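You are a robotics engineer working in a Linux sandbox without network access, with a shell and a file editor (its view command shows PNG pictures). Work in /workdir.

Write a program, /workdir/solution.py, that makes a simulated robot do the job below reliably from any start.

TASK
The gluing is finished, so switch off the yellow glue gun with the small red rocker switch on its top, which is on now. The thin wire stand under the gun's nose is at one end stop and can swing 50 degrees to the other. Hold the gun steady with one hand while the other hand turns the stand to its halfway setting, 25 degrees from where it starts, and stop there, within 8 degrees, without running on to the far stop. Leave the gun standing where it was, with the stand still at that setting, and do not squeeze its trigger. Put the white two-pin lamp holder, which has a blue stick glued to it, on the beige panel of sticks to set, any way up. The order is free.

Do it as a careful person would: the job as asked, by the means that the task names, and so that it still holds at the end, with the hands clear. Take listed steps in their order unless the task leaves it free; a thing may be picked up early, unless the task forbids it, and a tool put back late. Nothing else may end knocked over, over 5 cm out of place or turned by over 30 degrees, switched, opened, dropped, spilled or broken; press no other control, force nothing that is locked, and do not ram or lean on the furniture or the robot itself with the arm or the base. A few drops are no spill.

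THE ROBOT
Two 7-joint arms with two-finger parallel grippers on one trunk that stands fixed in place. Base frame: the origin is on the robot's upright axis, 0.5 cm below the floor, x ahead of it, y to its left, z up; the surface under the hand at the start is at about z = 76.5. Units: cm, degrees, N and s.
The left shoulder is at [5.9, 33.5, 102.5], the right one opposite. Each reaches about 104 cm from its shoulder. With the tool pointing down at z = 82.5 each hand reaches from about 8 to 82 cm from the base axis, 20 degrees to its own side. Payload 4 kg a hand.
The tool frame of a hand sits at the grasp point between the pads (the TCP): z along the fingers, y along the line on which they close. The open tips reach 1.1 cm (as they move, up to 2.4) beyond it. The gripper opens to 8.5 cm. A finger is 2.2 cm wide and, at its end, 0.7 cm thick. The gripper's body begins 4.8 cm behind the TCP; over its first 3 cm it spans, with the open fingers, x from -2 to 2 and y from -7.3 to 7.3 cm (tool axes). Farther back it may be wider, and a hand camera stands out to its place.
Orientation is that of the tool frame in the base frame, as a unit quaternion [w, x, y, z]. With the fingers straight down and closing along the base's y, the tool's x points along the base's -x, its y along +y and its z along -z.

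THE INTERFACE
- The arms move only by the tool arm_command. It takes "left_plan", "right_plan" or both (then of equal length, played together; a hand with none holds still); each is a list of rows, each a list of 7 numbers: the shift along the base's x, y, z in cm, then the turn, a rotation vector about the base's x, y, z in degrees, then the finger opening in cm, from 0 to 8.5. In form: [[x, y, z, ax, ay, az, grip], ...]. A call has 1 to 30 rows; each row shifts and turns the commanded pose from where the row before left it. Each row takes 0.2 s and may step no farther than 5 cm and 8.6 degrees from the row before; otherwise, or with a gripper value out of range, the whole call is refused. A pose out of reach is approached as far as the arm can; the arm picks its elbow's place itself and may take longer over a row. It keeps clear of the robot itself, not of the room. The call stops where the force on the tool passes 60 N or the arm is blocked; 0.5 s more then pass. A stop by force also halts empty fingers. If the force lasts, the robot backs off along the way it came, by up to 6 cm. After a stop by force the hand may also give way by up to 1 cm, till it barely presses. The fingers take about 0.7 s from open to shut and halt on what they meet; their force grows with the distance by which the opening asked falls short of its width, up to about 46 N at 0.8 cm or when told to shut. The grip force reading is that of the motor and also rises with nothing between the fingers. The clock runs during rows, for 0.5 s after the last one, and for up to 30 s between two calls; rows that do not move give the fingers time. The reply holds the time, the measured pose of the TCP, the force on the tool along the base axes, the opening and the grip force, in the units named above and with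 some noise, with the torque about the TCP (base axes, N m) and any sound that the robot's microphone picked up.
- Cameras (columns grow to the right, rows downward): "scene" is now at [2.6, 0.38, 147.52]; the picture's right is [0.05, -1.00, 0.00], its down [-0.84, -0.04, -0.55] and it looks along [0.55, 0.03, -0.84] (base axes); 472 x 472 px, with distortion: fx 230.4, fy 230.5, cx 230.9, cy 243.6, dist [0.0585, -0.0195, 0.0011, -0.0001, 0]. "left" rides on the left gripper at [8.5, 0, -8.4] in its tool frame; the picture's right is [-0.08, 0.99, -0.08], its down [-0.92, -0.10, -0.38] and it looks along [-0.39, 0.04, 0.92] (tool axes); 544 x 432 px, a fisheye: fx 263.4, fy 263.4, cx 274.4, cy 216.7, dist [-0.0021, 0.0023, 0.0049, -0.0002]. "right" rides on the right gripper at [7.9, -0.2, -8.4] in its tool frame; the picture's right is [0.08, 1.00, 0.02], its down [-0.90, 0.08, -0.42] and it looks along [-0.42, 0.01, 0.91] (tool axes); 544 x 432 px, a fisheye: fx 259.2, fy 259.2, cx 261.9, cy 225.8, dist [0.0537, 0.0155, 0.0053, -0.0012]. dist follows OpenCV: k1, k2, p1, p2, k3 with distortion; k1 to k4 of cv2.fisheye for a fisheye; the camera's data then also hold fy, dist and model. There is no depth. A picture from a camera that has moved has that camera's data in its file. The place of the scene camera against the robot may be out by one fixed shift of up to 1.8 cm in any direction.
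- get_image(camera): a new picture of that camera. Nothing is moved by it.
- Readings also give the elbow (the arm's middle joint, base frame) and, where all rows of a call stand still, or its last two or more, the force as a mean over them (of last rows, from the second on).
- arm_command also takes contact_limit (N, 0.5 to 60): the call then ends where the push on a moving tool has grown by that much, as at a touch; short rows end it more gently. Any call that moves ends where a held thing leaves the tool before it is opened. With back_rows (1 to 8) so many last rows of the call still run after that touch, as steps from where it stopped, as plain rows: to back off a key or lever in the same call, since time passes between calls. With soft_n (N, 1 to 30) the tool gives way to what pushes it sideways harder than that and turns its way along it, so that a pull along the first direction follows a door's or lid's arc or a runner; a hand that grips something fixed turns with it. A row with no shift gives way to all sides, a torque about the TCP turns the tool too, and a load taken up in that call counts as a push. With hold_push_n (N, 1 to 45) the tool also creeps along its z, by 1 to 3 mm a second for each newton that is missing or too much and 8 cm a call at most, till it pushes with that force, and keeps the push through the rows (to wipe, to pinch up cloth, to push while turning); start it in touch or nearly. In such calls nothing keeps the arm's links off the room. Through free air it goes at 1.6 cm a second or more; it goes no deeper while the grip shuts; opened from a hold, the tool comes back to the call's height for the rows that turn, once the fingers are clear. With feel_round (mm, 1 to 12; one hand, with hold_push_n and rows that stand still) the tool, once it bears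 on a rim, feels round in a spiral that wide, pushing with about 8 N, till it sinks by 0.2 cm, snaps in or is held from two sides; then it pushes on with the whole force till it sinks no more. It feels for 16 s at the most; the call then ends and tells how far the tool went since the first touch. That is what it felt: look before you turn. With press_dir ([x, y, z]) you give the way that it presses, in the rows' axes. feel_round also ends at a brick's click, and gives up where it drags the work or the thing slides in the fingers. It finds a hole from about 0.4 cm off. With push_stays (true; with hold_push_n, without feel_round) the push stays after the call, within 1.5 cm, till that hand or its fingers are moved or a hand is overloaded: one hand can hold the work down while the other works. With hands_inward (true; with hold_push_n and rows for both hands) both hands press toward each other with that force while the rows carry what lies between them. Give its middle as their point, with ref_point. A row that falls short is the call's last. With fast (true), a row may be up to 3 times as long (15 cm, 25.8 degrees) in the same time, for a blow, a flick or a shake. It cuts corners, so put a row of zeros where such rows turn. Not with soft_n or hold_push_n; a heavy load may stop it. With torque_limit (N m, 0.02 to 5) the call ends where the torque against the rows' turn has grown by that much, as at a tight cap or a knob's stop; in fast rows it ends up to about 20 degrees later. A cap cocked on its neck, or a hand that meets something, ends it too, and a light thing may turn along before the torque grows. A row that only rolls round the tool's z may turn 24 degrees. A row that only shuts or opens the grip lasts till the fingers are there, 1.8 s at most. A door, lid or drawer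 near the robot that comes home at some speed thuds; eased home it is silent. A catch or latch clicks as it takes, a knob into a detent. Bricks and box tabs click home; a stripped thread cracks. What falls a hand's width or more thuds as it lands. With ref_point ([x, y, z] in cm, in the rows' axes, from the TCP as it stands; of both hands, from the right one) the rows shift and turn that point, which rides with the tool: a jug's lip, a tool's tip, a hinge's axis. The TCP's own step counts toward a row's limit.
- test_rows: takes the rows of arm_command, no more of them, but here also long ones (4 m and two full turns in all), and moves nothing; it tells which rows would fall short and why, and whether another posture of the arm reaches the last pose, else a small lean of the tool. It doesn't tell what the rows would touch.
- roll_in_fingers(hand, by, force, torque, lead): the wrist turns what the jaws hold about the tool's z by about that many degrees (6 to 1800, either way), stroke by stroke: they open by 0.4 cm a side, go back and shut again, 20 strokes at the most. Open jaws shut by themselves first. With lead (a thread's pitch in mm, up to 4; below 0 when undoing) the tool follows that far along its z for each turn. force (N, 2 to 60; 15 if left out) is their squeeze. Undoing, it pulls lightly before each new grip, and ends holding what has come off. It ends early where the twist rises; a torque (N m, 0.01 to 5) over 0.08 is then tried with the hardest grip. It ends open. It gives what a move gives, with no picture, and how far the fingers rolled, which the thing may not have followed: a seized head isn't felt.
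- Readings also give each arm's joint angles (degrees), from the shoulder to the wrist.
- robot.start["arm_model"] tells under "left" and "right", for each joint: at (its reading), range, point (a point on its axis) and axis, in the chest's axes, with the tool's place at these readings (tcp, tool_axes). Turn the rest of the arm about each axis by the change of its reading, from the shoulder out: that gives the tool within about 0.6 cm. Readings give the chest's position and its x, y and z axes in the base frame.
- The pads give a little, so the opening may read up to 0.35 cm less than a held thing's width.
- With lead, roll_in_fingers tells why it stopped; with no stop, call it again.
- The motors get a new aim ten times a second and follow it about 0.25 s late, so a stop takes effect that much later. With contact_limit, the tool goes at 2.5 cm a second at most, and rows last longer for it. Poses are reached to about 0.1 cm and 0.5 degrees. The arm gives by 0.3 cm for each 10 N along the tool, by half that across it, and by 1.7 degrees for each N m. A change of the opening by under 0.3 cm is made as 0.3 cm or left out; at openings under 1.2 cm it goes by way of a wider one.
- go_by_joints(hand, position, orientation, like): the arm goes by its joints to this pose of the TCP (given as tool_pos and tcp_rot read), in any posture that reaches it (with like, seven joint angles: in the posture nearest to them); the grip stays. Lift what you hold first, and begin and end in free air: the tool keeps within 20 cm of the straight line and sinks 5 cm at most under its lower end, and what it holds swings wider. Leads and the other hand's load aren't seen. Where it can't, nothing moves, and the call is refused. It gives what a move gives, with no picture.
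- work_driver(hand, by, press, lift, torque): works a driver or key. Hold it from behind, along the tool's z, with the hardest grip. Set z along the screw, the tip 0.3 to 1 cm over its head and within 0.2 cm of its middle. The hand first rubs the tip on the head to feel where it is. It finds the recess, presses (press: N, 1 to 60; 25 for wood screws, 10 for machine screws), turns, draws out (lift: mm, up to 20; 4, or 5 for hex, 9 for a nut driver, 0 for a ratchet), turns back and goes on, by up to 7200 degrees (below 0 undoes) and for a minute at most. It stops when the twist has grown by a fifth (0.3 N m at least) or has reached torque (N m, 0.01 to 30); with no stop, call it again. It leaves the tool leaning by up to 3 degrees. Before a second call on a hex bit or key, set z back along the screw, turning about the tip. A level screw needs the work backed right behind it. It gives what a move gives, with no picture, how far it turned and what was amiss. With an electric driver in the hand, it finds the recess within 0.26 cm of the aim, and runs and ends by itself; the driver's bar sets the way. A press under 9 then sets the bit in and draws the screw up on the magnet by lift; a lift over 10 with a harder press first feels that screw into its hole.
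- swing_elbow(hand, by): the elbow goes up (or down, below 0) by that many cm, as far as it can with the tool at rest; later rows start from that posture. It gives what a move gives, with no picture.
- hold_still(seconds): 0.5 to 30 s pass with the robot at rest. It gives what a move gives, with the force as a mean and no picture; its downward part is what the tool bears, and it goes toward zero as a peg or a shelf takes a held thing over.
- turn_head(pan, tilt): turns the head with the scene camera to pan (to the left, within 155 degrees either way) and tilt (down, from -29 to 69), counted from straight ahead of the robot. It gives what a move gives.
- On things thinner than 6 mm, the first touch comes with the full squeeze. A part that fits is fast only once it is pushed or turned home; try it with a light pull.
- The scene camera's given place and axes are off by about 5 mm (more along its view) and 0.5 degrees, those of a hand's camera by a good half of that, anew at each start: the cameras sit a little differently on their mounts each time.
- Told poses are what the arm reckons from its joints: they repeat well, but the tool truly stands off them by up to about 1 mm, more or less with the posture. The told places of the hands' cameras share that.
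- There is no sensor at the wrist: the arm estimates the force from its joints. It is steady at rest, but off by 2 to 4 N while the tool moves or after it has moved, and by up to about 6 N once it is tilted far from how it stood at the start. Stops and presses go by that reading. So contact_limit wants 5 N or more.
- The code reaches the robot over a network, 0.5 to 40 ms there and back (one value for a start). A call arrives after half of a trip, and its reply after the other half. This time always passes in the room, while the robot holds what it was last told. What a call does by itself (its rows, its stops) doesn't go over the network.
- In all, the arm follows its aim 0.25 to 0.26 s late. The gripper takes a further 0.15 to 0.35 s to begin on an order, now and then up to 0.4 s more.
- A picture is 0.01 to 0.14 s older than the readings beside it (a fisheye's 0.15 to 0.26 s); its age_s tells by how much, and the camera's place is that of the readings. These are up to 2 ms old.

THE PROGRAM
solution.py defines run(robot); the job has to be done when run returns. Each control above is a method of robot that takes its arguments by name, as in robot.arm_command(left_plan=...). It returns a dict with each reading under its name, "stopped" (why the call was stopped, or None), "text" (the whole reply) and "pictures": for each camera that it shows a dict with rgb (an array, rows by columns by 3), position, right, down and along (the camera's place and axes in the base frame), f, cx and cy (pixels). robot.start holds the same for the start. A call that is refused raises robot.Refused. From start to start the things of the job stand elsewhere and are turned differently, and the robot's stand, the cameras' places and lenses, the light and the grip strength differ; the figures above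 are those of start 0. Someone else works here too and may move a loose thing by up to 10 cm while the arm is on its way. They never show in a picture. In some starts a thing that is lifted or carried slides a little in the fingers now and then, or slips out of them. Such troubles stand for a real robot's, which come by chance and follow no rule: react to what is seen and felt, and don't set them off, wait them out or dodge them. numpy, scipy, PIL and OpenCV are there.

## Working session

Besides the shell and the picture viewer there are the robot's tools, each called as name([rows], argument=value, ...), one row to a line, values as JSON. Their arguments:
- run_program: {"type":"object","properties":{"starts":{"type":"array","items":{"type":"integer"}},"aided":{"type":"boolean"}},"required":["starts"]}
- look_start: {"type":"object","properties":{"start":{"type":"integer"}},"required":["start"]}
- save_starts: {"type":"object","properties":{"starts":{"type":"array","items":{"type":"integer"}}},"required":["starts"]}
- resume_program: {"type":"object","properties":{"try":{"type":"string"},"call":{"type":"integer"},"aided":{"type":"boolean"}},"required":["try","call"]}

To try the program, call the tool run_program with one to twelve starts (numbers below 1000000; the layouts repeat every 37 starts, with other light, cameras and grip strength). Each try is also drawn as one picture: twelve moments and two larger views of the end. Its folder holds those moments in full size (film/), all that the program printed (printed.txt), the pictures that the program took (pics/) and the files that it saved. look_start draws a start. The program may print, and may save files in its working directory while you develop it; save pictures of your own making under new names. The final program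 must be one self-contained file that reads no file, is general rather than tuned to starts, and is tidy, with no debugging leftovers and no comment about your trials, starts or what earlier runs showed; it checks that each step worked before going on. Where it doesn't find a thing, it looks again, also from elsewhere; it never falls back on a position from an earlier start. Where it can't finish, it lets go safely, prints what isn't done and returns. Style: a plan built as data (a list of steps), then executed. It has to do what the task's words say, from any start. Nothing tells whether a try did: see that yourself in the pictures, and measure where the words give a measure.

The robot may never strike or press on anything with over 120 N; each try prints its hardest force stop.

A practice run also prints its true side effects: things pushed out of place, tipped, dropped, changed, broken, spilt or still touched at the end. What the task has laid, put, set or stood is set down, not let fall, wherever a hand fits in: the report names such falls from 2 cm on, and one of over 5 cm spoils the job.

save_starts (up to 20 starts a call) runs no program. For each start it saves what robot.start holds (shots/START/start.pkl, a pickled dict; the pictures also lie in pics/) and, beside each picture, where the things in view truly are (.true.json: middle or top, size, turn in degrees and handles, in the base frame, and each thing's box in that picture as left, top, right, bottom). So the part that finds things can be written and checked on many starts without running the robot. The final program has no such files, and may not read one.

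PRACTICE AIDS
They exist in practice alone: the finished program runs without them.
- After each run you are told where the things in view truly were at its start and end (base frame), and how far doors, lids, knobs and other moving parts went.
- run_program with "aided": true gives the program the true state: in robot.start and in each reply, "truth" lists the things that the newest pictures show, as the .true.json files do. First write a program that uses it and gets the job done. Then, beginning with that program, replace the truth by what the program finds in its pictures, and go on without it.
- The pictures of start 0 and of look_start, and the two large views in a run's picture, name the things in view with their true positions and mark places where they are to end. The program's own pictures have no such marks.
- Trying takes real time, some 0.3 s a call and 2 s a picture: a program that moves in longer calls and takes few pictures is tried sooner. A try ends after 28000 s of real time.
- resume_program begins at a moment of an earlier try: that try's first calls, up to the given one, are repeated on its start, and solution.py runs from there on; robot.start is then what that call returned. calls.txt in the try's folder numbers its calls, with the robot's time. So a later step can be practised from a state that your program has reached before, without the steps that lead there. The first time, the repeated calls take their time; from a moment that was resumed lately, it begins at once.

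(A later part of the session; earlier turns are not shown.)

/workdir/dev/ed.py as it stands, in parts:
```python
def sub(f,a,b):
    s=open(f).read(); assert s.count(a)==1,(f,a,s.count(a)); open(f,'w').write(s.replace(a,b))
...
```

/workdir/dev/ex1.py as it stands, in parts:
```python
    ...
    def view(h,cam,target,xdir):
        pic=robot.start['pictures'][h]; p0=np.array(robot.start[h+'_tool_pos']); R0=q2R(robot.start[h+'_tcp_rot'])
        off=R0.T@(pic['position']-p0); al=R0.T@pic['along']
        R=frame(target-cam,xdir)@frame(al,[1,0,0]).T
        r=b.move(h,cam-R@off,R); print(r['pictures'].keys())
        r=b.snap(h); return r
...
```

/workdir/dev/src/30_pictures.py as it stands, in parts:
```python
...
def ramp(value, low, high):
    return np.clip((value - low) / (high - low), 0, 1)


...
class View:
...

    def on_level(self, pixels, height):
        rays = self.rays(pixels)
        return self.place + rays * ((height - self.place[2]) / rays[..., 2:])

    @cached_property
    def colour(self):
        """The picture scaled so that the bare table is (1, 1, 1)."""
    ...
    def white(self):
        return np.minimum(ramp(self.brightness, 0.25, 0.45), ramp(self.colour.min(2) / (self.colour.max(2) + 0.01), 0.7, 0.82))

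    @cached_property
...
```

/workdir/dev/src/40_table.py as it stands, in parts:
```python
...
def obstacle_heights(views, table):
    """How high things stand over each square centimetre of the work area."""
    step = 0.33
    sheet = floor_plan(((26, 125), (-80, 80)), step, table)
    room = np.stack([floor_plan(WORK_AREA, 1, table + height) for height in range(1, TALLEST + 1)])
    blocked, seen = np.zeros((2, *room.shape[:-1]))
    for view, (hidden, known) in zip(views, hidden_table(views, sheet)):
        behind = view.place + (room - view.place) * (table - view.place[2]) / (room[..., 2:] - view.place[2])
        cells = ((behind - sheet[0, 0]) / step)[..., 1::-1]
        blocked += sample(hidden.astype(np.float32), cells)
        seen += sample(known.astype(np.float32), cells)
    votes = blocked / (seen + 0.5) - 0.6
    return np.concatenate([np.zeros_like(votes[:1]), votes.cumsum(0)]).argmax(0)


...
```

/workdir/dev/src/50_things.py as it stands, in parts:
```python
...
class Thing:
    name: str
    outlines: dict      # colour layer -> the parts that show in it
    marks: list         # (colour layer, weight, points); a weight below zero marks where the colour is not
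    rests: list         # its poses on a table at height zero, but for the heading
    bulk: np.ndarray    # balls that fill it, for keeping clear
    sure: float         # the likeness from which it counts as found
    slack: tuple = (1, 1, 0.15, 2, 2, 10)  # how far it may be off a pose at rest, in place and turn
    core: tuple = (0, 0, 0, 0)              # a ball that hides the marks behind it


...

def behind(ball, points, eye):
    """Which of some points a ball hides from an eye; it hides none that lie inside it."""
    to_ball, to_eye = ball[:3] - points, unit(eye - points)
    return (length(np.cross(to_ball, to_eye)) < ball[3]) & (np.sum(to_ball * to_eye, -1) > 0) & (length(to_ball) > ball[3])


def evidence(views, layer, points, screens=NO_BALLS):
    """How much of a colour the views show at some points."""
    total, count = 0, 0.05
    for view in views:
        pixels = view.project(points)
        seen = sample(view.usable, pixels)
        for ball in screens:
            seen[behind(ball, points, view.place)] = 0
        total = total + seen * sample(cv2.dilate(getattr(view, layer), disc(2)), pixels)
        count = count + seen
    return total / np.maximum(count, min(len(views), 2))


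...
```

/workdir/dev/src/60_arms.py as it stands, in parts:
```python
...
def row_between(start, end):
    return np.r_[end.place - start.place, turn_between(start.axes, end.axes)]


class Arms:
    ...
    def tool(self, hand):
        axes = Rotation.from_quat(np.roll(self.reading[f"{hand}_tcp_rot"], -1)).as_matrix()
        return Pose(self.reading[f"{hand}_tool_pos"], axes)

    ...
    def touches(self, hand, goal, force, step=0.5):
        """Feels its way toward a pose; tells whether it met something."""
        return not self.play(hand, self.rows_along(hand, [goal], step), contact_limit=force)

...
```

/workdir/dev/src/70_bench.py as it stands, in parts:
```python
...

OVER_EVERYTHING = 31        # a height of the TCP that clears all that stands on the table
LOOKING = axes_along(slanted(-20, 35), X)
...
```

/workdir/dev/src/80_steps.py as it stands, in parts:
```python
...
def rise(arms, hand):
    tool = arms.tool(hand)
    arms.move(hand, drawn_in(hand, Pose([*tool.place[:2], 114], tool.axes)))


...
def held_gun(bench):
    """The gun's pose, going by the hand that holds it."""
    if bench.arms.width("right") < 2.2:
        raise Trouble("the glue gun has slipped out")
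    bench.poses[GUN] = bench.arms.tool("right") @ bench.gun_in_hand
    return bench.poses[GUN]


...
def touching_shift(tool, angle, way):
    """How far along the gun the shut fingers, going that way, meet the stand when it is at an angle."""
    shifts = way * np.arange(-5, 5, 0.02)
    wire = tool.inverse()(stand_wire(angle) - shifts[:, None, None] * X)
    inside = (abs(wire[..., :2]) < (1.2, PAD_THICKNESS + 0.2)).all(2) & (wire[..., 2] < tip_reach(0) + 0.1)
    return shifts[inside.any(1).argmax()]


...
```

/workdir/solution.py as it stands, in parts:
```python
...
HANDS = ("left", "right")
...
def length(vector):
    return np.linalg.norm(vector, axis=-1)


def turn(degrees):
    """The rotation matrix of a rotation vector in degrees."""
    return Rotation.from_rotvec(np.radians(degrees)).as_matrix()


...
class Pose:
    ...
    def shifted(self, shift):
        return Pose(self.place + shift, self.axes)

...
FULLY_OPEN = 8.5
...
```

```bash
cd /workdir/dev && cat src/80_steps.py src/90_plan.py; cat rec.py
```

```text
# ----------------------------------------------------------------------------------------- the steps

def overlooking(hand, x, y, z, heading, tilt):
    return Pose((x, y, z), axes_along(slanted(heading, tilt), X if hand == "left" else -Y))


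# Where each hand looks over the table from. It waits at the last of these.
LOOKOUTS = {"right": [overlooking("right", *each) for each in (
                (38, -16, 112, 55, 30), (70, -18, 110, 65, 25), (55, -42, 112, 65, 35))],
            "left": [overlooking("left", *each) for each in (
                (34, 20, 112, -10, 28), (46, 0, 112, -15, 25), (68, 2, 110, -20, 28), (72, 24, 110, -20, 25),
                (50, 38, 112, -25, 30))]}
POSTURES = {"left": [0, 20, 0, 80, 0, 60, 0], "right": [0, 20, 0, 80, 0, 60, -90]}


def rise(arms, hand):
    tool = arms.tool(hand)
    arms.move(hand, drawn_in(hand, Pose([*tool.place[:2], 114], tool.axes)))


def raise_hands(bench):
    for hand in HANDS:
        rise(bench.arms, hand)
    for hand, lookouts in LOOKOUTS.items():
        bench.arms.take_posture(hand, lookouts[-1], POSTURES[hand])


def look_over_table(bench):
    aside = turn(Z * 110 * bench.attempt) @ X * 3 * min(bench.attempt, 1)
    bench.overview = []
    for hand, lookouts in LOOKOUTS.items():
        bench.arms.grip(hand, FULLY_OPEN)
        for lookout in lookouts:
            bench.arms.take_posture(hand, lookout.shifted(aside), POSTURES[hand])
            bench.overview.append(bench.arms.look(hand))
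    if bench.table is None:
        bench.table, bench.arms.faults = calibrate(bench.overview)
    bench.poses = {}
    bench.heights = obstacle_heights(bench.overview, bench.table)
    bench.distances = distance_to_obstacles(bench.heights)
    for thing in (GUN, PANEL):
        score, pose = sightings(thing, bench.overview, WORK_AREA, bench.table)[0]
        if score > 0.85 * thing.sure:
            bench.note(thing, pose)


def clear_hands(bench):
    for hand in HANDS:
        bench.withdraw(hand)
        try:
            bench.travel(hand, LOOKOUTS[hand][-1])
        except NoWay:
            rise(bench.arms, hand)


# The lamp holder

CARRYING_HEIGHT = 3.5
HOLDER_MIDDLE = (0.3, 0.5, 2.3)
PANEL_UNDER_HAND = 0.22     # the likeness that is left to the panel while the hand hides much of it


def lies_on(holder, panel):
    return all(abs((panel.inverse() @ holder)(HOLDER_MIDDLE)[:2]) < 3)


def holder_in_place(bench):
    return bench.holder_in_place


def find_holder(bench):
    """Finds the holder. If it has only fallen onto the panel, it still has to be set down."""
    panel = bench.pose_of(PANEL)
    bench.find(HOLDER)
    bench.holder_in_place = bench.holder_set_down and lies_on(bench.poses[HOLDER], panel)


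def holder_grasps(holder):
    """Ways to take the holder from above, across its round body and clear of its stick."""
    axis = holder.axes[:, 2]
    upright = axis[2] > 0.9
    across = holder.axes[:, 0] if upright else unit(np.cross(axis, Z))
    spots = [(0, (0, -0.3, 1.9))] if upright else [(0, (0, 0, 0.9)), (3, (0, 0, 4.1))]
    slants = [(0, 0), *product(range(0, 360, 30), (6, 12, 18, 24, 32))]
    for (dislike, spot), (heading, tilt), side, depth in product(spots, slants, (-1, 1), (1.3, 1.6, 1.9)):
        down = slanted(heading, tilt)
        grasp = Pose(holder(spot), axes_along(down, np.cross(side * across, down))).backed(depth)
        fingers = grasp.carry(gripper_balls(3.3))
        if gaps(fingers[:, :3], fingers[:, 3], holder.carry(STICK_BULK)).min() > 0.1:
            twist = 1 - grasp.axes[:, 0] @ unit([1, -0.5, 0])
            yield dislike + tilt / 12 + twist + 1.5 * depth, [grasp.backed(8), grasp.backed(8), grasp]


def pick_up_holder(bench):
    arms, holder = bench.arms, bench.poses[HOLDER]
    above, *_, grasp = bench.choose("left", holder_grasps(holder), 5.5)
    arms.grip("left", 5.5)
    bench.travel("left", above)
    bench.confirm(HOLDER, arms.look("left"))
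    bench.way_out["left"] = [above]
    arms.approach("left", grasp)
    arms.grip("left", 3.9)
    if not 2.3 < arms.grip("left", 0) < 4:
        raise Trouble("the lamp holder is not between the fingers")
    bench.holder_in_hand = arms.tool("left").inverse() @ bench.poses.pop(HOLDER)
    bench.holder_set_down = False
    arms.move("left", drawn_in("left", grasp.shifted(Z * CARRYING_HEIGHT)), step=1)
    check_holder_held(bench)


def check_holder_held(bench):
    if bench.arms.width("left") < 1.5:
        raise Trouble("the lamp holder has slipped out")


def ways_to_panel(start, middle, goal):
    """Routes that bring a point that rides with the tool over a goal: straight, round things or over them."""
    detours = (0, 5, -5, 10, -10, 16, -16, 24, -24)
    for twist, rise in product((0, 35, -35, 70, -70), (0, 3, 10, 23)):
        end = start.turned(Z * twist, middle).shifted((goal - middle) * [1, 1, 0])
        aside = np.cross(Z, unit(end.place - start.place + 0.01 * X))
        for shares in ((0.08, 0.5), (0.25, 0.6), (0.45, 0.9)):
            corners = [start.toward(end, share) for share in shares]
            for first, second in product(detours, detours):
                if abs(first - second) <= 16:
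                    way = [start, corners[0].shifted(aside * first), corners[1].shifted(aside * second), end]
                    dislike = abs(twist) / 150 + (abs(first) + abs(second)) / 50 + rise / 4
                    yield dislike, [start, *(drawn_in("left", pose.shifted(Z * rise)) for pose in way), end]


def carry_holder(bench):
    arms, load = bench.arms, bench.holder_in_hand.carry(HOLDER.bulk)
    for _ in range(4):
        start, panel = arms.tool("left"), bench.poses[PANEL]
        ways = ways_to_panel(start, (start @ bench.holder_in_hand)(HOLDER_MIDDLE), panel.place)
        arms.move("left", *bench.choose("left", ways, 3.3, load)[1:], step=2.5)
        check_holder_held(bench)
        if not bench.seen_near(PANEL, [arms.look(hand) for hand in HANDS], panel.place, PANEL_UNDER_HAND):
            break
        if length(bench.poses[PANEL].place - panel.place) < 1.5:
            return
    raise Trouble(f"the {PANEL.name} is no longer where it was")


def set_down_holder(bench):
    arms = bench.arms
    check_holder_held(bench)
    tool = arms.tool("left")
    balls = (tool @ bench.holder_in_hand).carry(HOLDER_BALLS)
    lowest = tool.shifted(-Z * (np.min(balls[:, 2] - balls[:, 3]) - bench.table + 0.2))
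    arms.touches("left", lowest, 6, step=0.25)
    if arms.tool("left").place[2] > lowest.place[2] + 1.2:
        arms.touches("left", lowest, 8, step=0.25)
    check_holder_held(bench)
    bench.holder_set_down = True
    release_holder(bench)


def release_holder(bench):
    arms = bench.arms
    arms.loosen("left", 5.5)
    bench.holder_in_hand = None
    bench.way_out["left"] = [arms.tool("left").backed(9)]
    bench.withdraw("left")


def check_holder(bench):
    bench.holder_in_place = False
    place = bench.pose_of(PANEL).place
    bench.arms.grip("left", 5.5)
    views = bench.look_at(place + Z * 2.5)
    if not all(bench.seen_near(thing, views, place) for thing in (PANEL, HOLDER)):
        raise Trouble("the lamp holder is not to be seen at the panel")
    if not lies_on(bench.poses[HOLDER], bench.poses[PANEL]):
        raise Trouble("the lamp holder is not well inside the panel's edges")
    bench.holder_in_place = True


# The glue gun

HANDLE_SPOT = np.array([13.5, 0, 0])
HANDLE_DIRECTION = unit([0.68, 0, -0.74])
BUTT = np.array([15, 0, -PIVOT_HEIGHT])
GUN_MIDDLE = (3, 0, 4)
PRESS_FORCES = (16, 26, 40, 55)
PRESS_DIRECTION = np.array([0, -0.24, -1])  # slanted against the way in which the arm gives
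NOSE_LIFT = 0.6     # the stand's foot sticks to the table while it bears the nose
HALFWAY = 25
SETTLING = 1        # the stand folds this much further as it takes the weight again


def find_gun(bench):
    bench.find(GUN)


def handle_grasps(gun):
    """Ways to take the handle from behind, with the fingertips short of the trigger."""
    for tilt, lean in product((38, 32, 44), np.arange(0, 30, 1.5)):
        square = Pose(HANDLE_SPOT, axes_along(slanted(180, tilt), X)).backed(0.7)
        grasp = gun @ square.turned(HANDLE_DIRECTION * lean, HANDLE_SPOT)
        behind = gun @ square.turned(HANDLE_DIRECTION * (lean + 5), HANDLE_SPOT).backed(10)
        yield abs(tilt - 38) / 4 + lean / 3, [behind, behind, grasp]


def stand_height(angle):
    return -stand_wire(angle)[-1, 2]


def tipped(gun, rise):
    """The gun tipped about the butt of its handle, so that the stand's pivot rises by that much."""
    return gun @ Pose().turned(Y * np.degrees(rise / BUTT[0]), BUTT)


def read_stand(bench, views):
    angles = [angle for view in views if (angle := stand_angle(view, bench.poses[GUN])) is not None]
    if not angles:
        raise Trouble("the wire stand is not to be seen")
    bench.stand = np.median(angles)


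def held_gun(bench):
    """The gun's pose, going by the hand that holds it."""
    if bench.arms.width("right") < 2.2:
        raise Trouble("the glue gun has slipped out")
    bench.poses[GUN] = bench.arms.tool("right") @ bench.gun_in_hand
    return bench.poses[GUN]


def measure_held_gun(bench):
    views = bench.look_at(held_gun(bench)(GUN_MIDDLE))
    bench.poses[GUN] = fit(GUN, views, held_gun(bench))
    bench.confirm(GUN, *views)
    bench.gun_in_hand = bench.arms.tool("right").inverse() @ bench.poses[GUN]
    read_stand(bench, views)


def hold_gun(bench):
    arms = bench.arms
    behind, *_, grasp = bench.choose("right", handle_grasps(bench.poses[GUN]), 6.5)
    arms.grip("left", 0)
    arms.grip("right", 6.5)
    bench.travel("right", behind)
    bench.confirm(GUN, arms.look("left"))
    bench.way_out["right"] = [behind]
    arms.approach("right", grasp)
    bench.confirm(GUN, arms.look("left"))
    arms.grip("right", 3.8)
    if not 2.4 < arms.grip("right", 0) < 3.7:
        raise Trouble("the handle is not between the fingers")
    bench.gun_in_hand = arms.tool("right").inverse() @ bench.poses[GUN]
    measure_held_gun(bench)
    bench.gun_upright = tipped(held_gun(bench), stand_height(0) - stand_height(bench.stand))


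def tip_gun(bench, rise):
    bench.arms.move("right", tipped(bench.gun_upright, rise) @ bench.gun_in_hand.inverse(), step=0.12)
    held_gun(bench)


def fingertip_at(axes, tip_point, place):
    """The pose that brings a point of the shut fingers' end face to a place."""
    return Pose(place - axes @ (*tip_point, tip_reach(0)), axes)


def rocker_glow(view, gun):
    """How bright the rocker is against the barrel in front of it; it is lit while on."""
    spots = lattice((-0.3, 0, -2, 2), (-0.15, 0, 0.15), (0.2,))[:, :, 0]
    red = sample(view.colour[..., 0], view.project((gun @ ROCKER)(spots)))
    return np.median(red[:2]) / np.median(red[2:])


def rocker_presses(rocker):
    """Ways to bring the shut fingers over the rocker's raised end, sloping as the rocker does when it is off."""
    for lean in range(5, 46, 5):
        axes = rocker.axes @ turn(-Y * 8) @ axes_along(slanted(90, lean), Y)
        ready = fingertip_at(axes, (-1.1, 0), rocker((-0.55, 0.05, 1.3)))
        yield abs(lean - 25) / 15, [ready.backed(6), ready.backed(6), ready]


def switched_off(bench):
    return bench.switched_off


def switch_off(bench):
    arms = bench.arms
    for force in PRESS_FORCES:
        rocker = held_gun(bench) @ ROCKER
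        above, *_, ready = bench.choose("left", rocker_presses(rocker), 0)
        bench.travel("left", above)
        bench.way_out["left"] = [ready, above]
        lit = rocker_glow(arms.look("left"), held_gun(bench))
        arms.approach("left", ready)
        arms.touches("left", ready.shifted(rocker.axes @ PRESS_DIRECTION * (1 + force / 6)), force, step=0.2)
        clicked = "click" in arms.reading["text"]
        bench.withdraw("left")
        dimmed = rocker_glow(arms.look("left"), held_gun(bench)) < 0.88 * lit
        if clicked or dimmed:
            bench.switched_off = True
            return
        measure_held_gun(bench)
    raise Trouble("the rocker does not tip over")


def touching_shift(tool, angle, way):
    """How far along the gun the shut fingers, going that way, meet the stand when it is at an angle."""
    shifts = way * np.arange(-5, 5, 0.02)
    wire = tool.inverse()(stand_wire(angle) - shifts[:, None, None] * X)
    inside = (abs(wire[..., :2]) < (1.2, PAD_THICKNESS + 0.2)).all(2) & (wire[..., 2] < tip_reach(0) + 0.1)
    return shifts[inside.any(1).argmax()]


def stand_approaches(gun, angle, way):
    """Ways to set the shut fingers beside the stand's leg and sweep it to halfway."""
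    for heading, tilt in product(range(10, 121, 10), range(14, 57, 6)):
        tool = fingertip_at(axes_along(slanted(heading, tilt), Z), (0, way * PAD_THICKNESS), (0, -2.75, -3.15))
        ready = gun @ tool.shifted(X * (touching_shift(tool, angle, way) - 1.1 * way))
        end = gun @ tool.shifted(X * touching_shift(tool, HALFWAY, way))
        above = ready.backed(2.5).shifted(Z * 2)
        yield abs(heading - 75 + 15 * way) / 30 + abs(tilt - 38) / 12, [above, above, ready, end]


def push_stand(bench, goal, way, give):
    """One stroke toward an angle, longer by what the arms give. Tells by how much more they gave."""
    arms, gun = bench.arms, held_gun(bench)
    above, *_, ready, _ = bench.choose("left", stand_approaches(gun, bench.stand, way), 0)
    tool = gun.inverse() @ ready
    bench.travel("left", above)
    bench.way_out["left"] = [above]
    arms.approach("left", ready)
    bench.way_out["left"] = [ready, above]
    arms.touches("left", held_gun(bench) @ tool.shifted(X * (touching_shift(tool, goal, way) + way * give)), 15, step=0.2)
    bench.withdraw("left")
    measure_held_gun(bench)
    return way * (touching_shift(tool, goal, way) - touching_shift(tool, bench.stand, way))


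def turn_stand(bench):
    """Pushes the stand toward halfway in shrinking strokes, with a look after each."""
    tip_gun(bench, NOSE_LIFT)
    measure_held_gun(bench)
    give = {1: 0.1, -1: 0.1}
    for _ in range(10):
        to_go = HALFWAY - SETTLING - bench.stand
        if abs(to_go) <= 2.5:
            return
        way = 1 if to_go > 0 else -1
        tip_gun(bench, NOSE_LIFT)
        shortfall = push_stand(bench, bench.stand + to_go * (1 if abs(to_go) < 9 else 0.75), way, give[way])
        give[way] += np.clip(0.8 * shortfall, -0.4, 0.3)
    if abs(bench.stand - HALFWAY) > 5:
        raise Trouble(f"the stand stays at {bench.stand:.0f} degrees")


def release_gun(bench):
    if bench.gun_upright and bench.arms.width("right") > 2.2:
        tip_gun(bench, stand_height(bench.stand) - stand_height(0))
    bench.gun_upright = None
    bench.arms.loosen("right", 6.5)
    bench.withdraw("right")


def check_gun(bench):
    views = bench.look_at(bench.poses[GUN](GUN_MIDDLE))
    if not bench.seen_near(GUN, views, bench.poses[GUN].place):
        raise Trouble("the glue gun is not to be seen standing")
    read_stand(bench, views)
    if abs(bench.stand - HALFWAY) > 6:
        raise Trouble(f"the stand has gone to {bench.stand:.0f} degrees")


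def let_go(bench):
    """Sets down whatever is held and takes the hands away."""
    if bench.holder_in_hand:
        (set_down_holder if bench.arms.width("left") > 1.5 else release_holder)(bench)
    elif bench.arms.width("left") > 0.1:
        bench.arms.loosen("left", 5.5)
    bench.withdraw("left")
    release_gun(bench)
    if bench.distances is not None:
        clear_hands(bench)


# ------------------------------------------------------------------------------------------ the plan

@dataclass
class Step:
    name: str
    action: Callable
    attempts: int = 0           # above zero: after trouble the work starts over from here, that often in all
    unless: Callable = None     # tells when the step has nothing left to do


HOLDER_STEPS = [
    Step("look for the lamp holder and the panel", look_over_table, attempts=5, unless=holder_in_place),
    Step("look closely at the lamp holder", find_holder, unless=holder_in_place),
    Step("pick up the lamp holder", pick_up_holder, unless=holder_in_place),
    Step("carry the lamp holder over the panel", carry_holder, unless=holder_in_place),
    Step("set the lamp holder down on the panel", set_down_holder, unless=holder_in_place),
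    Step("check that the lamp holder lies on the panel", check_holder),
]

GUN_STEPS = [
    Step("look for the glue gun", look_over_table, attempts=4),
    Step("look closely at the glue gun", find_gun),
    Step("hold the glue gun by its handle", hold_gun),
    Step("switch the glue gun off", switch_off, unless=switched_off),
    Step("turn the stand halfway", turn_stand),
    Step("let go of the glue gun", release_gun),
    Step("check that the gun stands with its stand halfway", check_gun),
]

# The second time, the holder is only checked, unless someone has moved it meanwhile.
PLAN = [
    Step("raise the hands", raise_hands, attempts=2),
    *HOLDER_STEPS,
    *GUN_STEPS,
    *HOLDER_STEPS,
    Step("take the hands away", clear_hands, attempts=2),
]
LET_GO = Step("let go safely", let_go)


def stages(plan):
    starts = [number for number, step in enumerate(plan) if step.attempts]
    return [plan[start:end] for start, end in zip(starts, starts[1:] + [None])]


def run(robot):
    bench = Bench(robot)

    def succeeds(step):
        try:
            if not (step.unless and step.unless(bench)):
                step.action(bench)
        except (Trouble, ValueError, robot.Refused) as trouble:
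            print(f"Could not {step.name}: {trouble}.")
            return False
        return True

    left_over = {}
    for stage in stages(PLAN):
        first = stage[0]
        for attempt in range(first.attempts):
            bench.attempt = attempt
            left_over[first.name] = [step.name for step in dropwhile(succeeds, stage)]
            succeeds(LET_GO)
            if not left_over[first.name]:
                break
    undone = [name for names in left_over.values() for name in names]
    print(f"Not done: {'; '.join(undone)}." if undone else "All done.")


# ---- DEV RECORDER
import pickle as _pk
_SH=[]
np.set_printoptions(precision=2,suppress=True,linewidth=170)
def _look(self,hand):
    self.reading=self.robot.hold_still(seconds=0.5)
    r=self.robot.get_image(camera=hand); T=self.tool(hand)
    r['pose']=(T.place,T.axes); r['w']=self.width(hand); r['reading']={k:v for k,v in self.reading.items() if k not in('pictures','truth','text')}; r['other']=self.other_hand(hand); _SH.append(r)
    v=View(r['pictures'][hand],hand,T,r['w'],r['other']).correct(self.faults[hand]); v.truth=r.get('truth',[]); v.n=len(_SH)-1
    return v
Arms.look=_look
def _tr(name):
    return next((t for r in _SH[::-1] for t in r.get('truth',[]) if t['name']==name),None)
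import time as _time
_LOG=open('log.txt','w')
def _log(*a): print(*a,file=_LOG,flush=True)
def _wrap(step):
    f=step.action
    def g(b):
        t=_time.process_time(); _log('==',step.name,'t',b.arms.reading['t'],'shot',len(_SH),'call',_N[0])
        try: f(b)
        except Exception as e: _log('!!',repr(e)); raise
        finally: _log('   cpu %.1f'%(_time.process_time()-t),'w',b.arms.width('left'),b.arms.width('right'),*[np.round(b.arms.reading[h+'_joint angles']).astype(int) for h in HANDS])
        if f.__name__=='look_over_table': np.save('heights%d.npy'%len(_SH),b.heights); _log('   table',b.table)
    step.action=g
for _s in {id(s):s for s in PLAN}.values(): _wrap(_s)
_sight=sightings
def sightings(thing,views,area,table):
    r=_sight(thing,views,area,table); _log('   sight',thing.name,np.array([s for s,p in r[:4]]),r[0][1].place,'up',r[0][1].axes[2]); return r
_rs=read_stand
def read_stand(b,views):
    g=b.poses[GUN]; t=_tr('wire stand'); _log('   stand',[None if (a:=stand_angle(v,g)) is None else float(a) for v in views],t and t['now'],t and g.place-t['pivot']); _rs(b,views)
_gl=rocker_glow
def rocker_glow(v,g):
    a=_gl(v,g); _log('   glow',a); return a
_bo=borne_out
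def borne_out(thing,views,p):
    _log('   confirm',thing.name,'%.2f of %.2f'%(likeness(thing,views,p),sum(w*evidence(views,'usable',p(q)).mean() for _,w,q in thing.marks if w>0))); return _bo(thing,views,p)
_ch=Bench.choose
def _choose(s,hand,options,opening,load=NO_BALLS):
    import sys
    options=list(options); r=_ch(s,hand,options,opening,load); who=sys._getframe(1).f_code.co_name
    d=next(d for d,q in options if q is r); c=s.crowding(hand,r,opening,load).max(); z=r[-1].axes[:,2]
    if who not in('travel','look_at') or c>.1: _log('   choose',who,'dislike %.2f crowd %.2f'%(d,c),r[-1].place,'hd %.0f tilt %.0f'%(np.degrees(np.arctan2(z[1],z[0])),np.degrees(np.arccos(-z[2]))),'top %.1f'%(max(p.place[2] for p in r)-s.table))
    return r
Bench.choose=_choose
_N=[0]
class _Spy:
    def __init__(s,r): s._r=r; s.start=r.start; s.Refused=r.Refused
    def __getattr__(s,n):
        def f(**k):
            r=getattr(s._r,n)(**k); _N[0]+=1
            heard=[l for l in r['text'].split('\n') if 'heard' in l]
            if r.get('stopped') or heard or 'fall short' in r['text']: _log('   call',_N[0],n,str(r.get('stopped'))[:70],heard,r['text'][:110] if n=='test_rows' else (r.get('left_contact_force'),r.get('right_contact_force')))
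            return r
        return f
_run=run
def run(robot):
    try: _run(_Spy(robot))
    finally: _pk.dump(_SH,open('shots.pkl','wb'))
```

```bash
cd /workdir/dev && cat ed.py && python - <<'E'
from ed import sub
sub('src/30_pictures.py','''        return np.minimum(ramp(self.brightness, 0.25, 0.45), ramp(self.colour.min(2) / (self.colour.max(2) + 0.01), 0.7, 0.82))
''','''        paleness = self.colour.min(2) / (self.colour.max(2) + 0.01)
        return np.minimum(ramp(self.brightness, 0.25, 0.45), ramp(paleness, 0.7, 0.82))
''')
E
cat src/*.py | awk 'length>120{print NR": "$0}'
```

```text
def sub(f,a,b):
    s=open(f).read(); assert s.count(a)==1,(f,a,s.count(a)); open(f,'w').write(s.replace(a,b))
def between(f,a,b,new):
    s=open(f).read(); i=s.index(a); j=s.index(b,i); open(f,'w').write(s[:i]+new+s[j:])
413:         faults = {hand: Pose(axes=turn(angles)) @ offsets[hand] for hand, angles in zip(HANDS, (values[:3], values[3:6]))}
559:     return (length(np.cross(to_ball, to_eye)) < ball[3]) & (np.sum(to_ball * to_eye, -1) > 0) & (length(to_ball) > ball[3])
714:         rows = [[*map(float, row_between(start, end)), FULLY_OPEN] for start, end in zip([self.tool(hand), *route], route)]
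1240:     arms.touches("left", held_gun(bench) @ tool.shifted(X * (touching_shift(tool, goal, way) + way * give)), 15, step=0.2)
```

```bash
cd /workdir/dev && python - <<'E'
from ed import sub
sub('src/40_table.py','''        faults = {hand: Pose(axes=turn(angles)) @ offsets[hand] for hand, angles in zip(HANDS, (values[:3], values[3:6]))}
''','''        tilts = dict(zip(HANDS, turn(values[:6].reshape(2, 3))))
        faults = {hand: Pose(axes=tilts[hand]) @ offsets[hand] for hand in HANDS}
''')
sub('src/50_things.py','''    return (length(np.cross(to_ball, to_eye)) < ball[3]) & (np.sum(to_ball * to_eye, -1) > 0) & (length(to_ball) > ball[3])
''','''    in_line = (length(np.cross(to_ball, to_eye)) < ball[3]) & (np.sum(to_ball * to_eye, -1) > 0)
    return in_line & (length(to_ball) > ball[3])
''')
sub('src/60_arms.py','''        rows = [[*map(float, row_between(start, end)), FULLY_OPEN] for start, end in zip([self.tool(hand), *route], route)]
''','''        legs = zip([self.tool(hand), *route], route)
        rows = [[*map(float, row_between(*leg)), FULLY_OPEN] for leg in legs]
''')
sub('src/80_steps.py','''    arms.touches("left", held_gun(bench) @ tool.shifted(X * (touching_shift(tool, goal, way) + way * give)), 15, step=0.2)
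''','''    end = held_gun(bench) @ tool.shifted(X * (touching_shift(tool, goal, way) + way * give))
    arms.touches("left", end, 15, step=0.2)
''')
sub('src/50_things.py','''    outlines: dict      # colour layer -> the parts that show in it
    marks: list         # (colour layer, weight, points); a weight below zero marks where the colour is not
    rests: list         # its poses on a table at height zero, but for the heading
    bulk: np.ndarray    # balls that fill it, for keeping clear
    sure: float         # the likeness from which it counts as found
    slack: tuple = (1, 1, 0.15, 2, 2, 10)  # how far it may be off a pose at rest, in place and turn
    core: tuple = (0, 0, 0, 0)              # a ball that hides the marks behind it
''','''    outlines: dict  # colour layer -> the parts that show in it
    marks: list  # (colour layer, weight, points); a weight below zero marks where the colour is not
    rests: list  # its poses on a table at height zero, but for the heading
    bulk: np.ndarray  # balls that fill it, for keeping clear
    sure: float  # the likeness from which it counts as found
    slack: tuple = (1, 1, 0.15, 2, 2, 10)  # how far it may be off a pose at rest, in place and turn
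    core: tuple = (0, 0, 0, 0)  # a ball that hides the marks behind it
''')
sub('src/70_bench.py','OVER_EVERYTHING = 31        #','OVER_EVERYTHING = 31  #')
sub('src/80_steps.py','PANEL_UNDER_HAND = 0.22     #','PANEL_UNDER_HAND = 0.22  #')
sub('src/80_steps.py','NOSE_LIFT = 0.6     #','NOSE_LIFT = 0.6  #')
sub('src/80_steps.py','SETTLING = 1        #','SETTLING = 1  #')
# names that shadow module-level functions
sub('src/40_table.py','''        behind = view.place + (room - view.place) * (table - view.place[2]) / (room[..., 2:] - view.place[2])
        cells = ((behind - sheet[0, 0]) / step)[..., 1::-1]
''','''        backdrop = view.place + (room - view.place) * (table - view.place[2]) / (room[..., 2:] - view.place[2])
        cells = ((backdrop - sheet[0, 0]) / step)[..., 1::-1]
''')
E
cat > lint.py <<'E'
import ast,sys,re,collections
s=open('/workdir/solution.py').read(); t=ast.parse(s)
top=set()
for n in t.body:
    if isinstance(n,(ast.FunctionDef,ast.ClassDef)): top.add(n.name)
    elif isinstance(n,ast.Assign):
        for x in n.targets:
            for y in ast.walk(x):
                if isinstance(y,ast.Name): top.add(y.id)
    elif isinstance(n,(ast.Import,ast.ImportFrom)):
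        for a in n.names: top.add(a.asname or a.name)
loads=collections.Counter(n.id for n in ast.walk(t) if isinstance(n,ast.Name) and isinstance(n.ctx,ast.Load))
attrs=collections.Counter(n.attr for n in ast.walk(t) if isinstance(n,ast.Attribute) and isinstance(n.ctx,ast.Load))
strs={n.value for n in ast.walk(t) if isinstance(n,ast.Constant) and isinstance(n.value,str)}
print('unused top',[n for n in top if not loads[n]])
for c in t.body:
    if isinstance(c,ast.ClassDef):
        for m in c.body:
            if isinstance(m,ast.FunctionDef) and not m.name.startswith('__') and not attrs[m.name] and m.name not in strs: print('unused method',c.name,m.name)
for n in ast.walk(t):
    if isinstance(n,ast.Attribute) and isinstance(n.ctx,ast.Store) and not attrs[n.attr]: print('unused attr',n.attr)
for f in ast.walk(t):
    if isinstance(f,ast.FunctionDef):
        st={n.id for n in ast.walk(f) if isinstance(n,ast.Name) and isinstance(n.ctx,ast.Store)}|{a.arg for a in f.args.args}
        ld={n.id for n in ast.walk(f) if isinstance(n,ast.Name) and isinstance(n.ctx,ast.Load)}
        if st-ld-{'_'}: print('unused local',f.name,st-ld)
        if st&top: print('shadow',f.name,st&top)
for i,l in enumerate(s.split('\n'),1):
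    if len(l)>120 or l!=l.rstrip(): print('line',i)
print('triple blank',[s[:m.start()].count('\n') for m in re.finditer(r'\n\n\n\n',s)], repr(s[-30:]))
E
cat src/*.py > ../solution.py; python lint.py
```

```text
unused top ['run']
unused method View on_level
shadow ways_to_panel {'rise'}
shadow handle_grasps {'behind'}
shadow tipped {'rise'}
shadow hold_gun {'behind'}
shadow tip_gun {'rise'}
triple blank [] '" if undone else "All done.")\n'
```

```bash
cd /workdir/dev && python - <<'E'
from ed import sub
sub('src/30_pictures.py','''    def on_level(self, pixels, height):
        rays = self.rays(pixels)
        return self.place + rays * ((height - self.place[2]) / rays[..., 2:])

''','')
sub('src/50_things.py','def behind(ball','def screened(ball')
sub('src/50_things.py','seen[behind(ball','seen[screened(ball')
sub('src/80_steps.py','def rise(arms','def go_up(arms')
s=open('src/80_steps.py').read().replace(' rise(bench.arms',' go_up(bench.arms'); open('src/80_steps.py','w').write(s)
E
cat src/*.py > ../solution.py; python lint.py; cat inj.py; cat nogun.py; cat brief.py; cat src/*.py rec.py > ../solution.py
```

```text
unused top ['run']
triple blank [] '" if undone else "All done.")\n'

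# ---- DEV: lays the holder on its side once, mislocates the panel once, overshoots the stand once
_once=set()
def _first(k):
    new=k not in _once; _once.add(k); return new
_step={s.name.split()[0]:s for s in PLAN}
_carry=_step['carry'].action
def _bad_carry(b):
    R=np.random.default_rng(int(abs(b.arms.robot.start['left_tool_pos'][0])*100))
    if _first('drop'):
        a=b.arms; P=b.poses[PANEL]; t=a.tool('left'); goal=P.place+unit((t.place-P.place)*[1,1,0])*R.uniform(3,11)
        a.move('left',*b.choose('left',ways_to_panel(t,(t@b.holder_in_hand)(HOLDER_MIDDLE),goal),3.3,b.holder_in_hand.carry(HOLDER.bulk))[1:])
        t=a.tool('left'); a.play('left',a.rows_along('left',[t.turned(t.axes[:,1]*R.choice([-38,-30,35,42])+t.axes[:,0]*R.uniform(-15,15),t.place).shifted(Z*R.uniform(0,2))],4))
        a.opening['left']=6; a.play('left',np.zeros((2,6))); b.holder_in_hand=None; a.move('left',a.tool('left').shifted(Z*8),t.shifted(Z*10))
        raise Trouble('dev drop')
    if _first('panel'): b.poses[PANEL]=b.poses[PANEL].shifted(turn(Z*R.uniform(0,360))@X*R.uniform(4,10))
    _carry(b)
_step['carry'].action=_bad_carry
_push=push_stand
def push_stand(b,goal,way,give):
    return _push(b,38 if _first('stand') else goal,way,give)

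PLAN[7:14]=[]
import sys,glob,re
for d in sorted(glob.glob(f'/workdir/runs/{sys.argv[1]}*'),key=lambda d:int(d.split('start')[1])):
    L=open(d+'/log.txt').read().split('\n'); o=[]; step=''
    for l in L:
        if l.startswith('=='): step=l
        elif l.startswith('!!'): o.append('!!'+l[11:-2]+'@'+re.sub('.* shot','shot',step))
        elif 'sight lamp' in l or ('sight panel' in l and 'look for' not in step): o.append(l.split()[1][0].upper()+'/'.join(re.search(r'\[(.*?)\]',l)[1].split()[:2 if 'lamp' in l else 1]).replace('0.','.'))
        elif 'choose' in l:
            w=l.split()
            if float(w[5])>.15 or w[1]=='carry_holder': o.append(f'{w[1][:6]}(d{w[3]} c{w[5]} top{w[-1]})')
        elif 'glow' in l: o.append('g%.2f'%float(l.split()[1]))
        elif 'stand [' in l:
            m=re.search(r'\[(.*?)\] (\S+)',l); o.append('s'+m[1].replace(' ','').replace('.0','')+'='+m[2])
        elif 'call' in l and 'test_rows' not in l: o.append('click' if 'click' in l else 'thud' if 'thud' in l else 'stop')
        elif 'test_rows' in l: o.append('short') if o[-1:]!=['short'] else 0
        elif 'confirm' in l:
            w=l.split(); r=float(w[-3])/max(float(w[-1]),.01)
            if r<.9 or float(w[-1])<.5: o.append(f'conf{w[-3]}/{w[-1]}')
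    print(d.split('/')[-1],' '.join(o))
```

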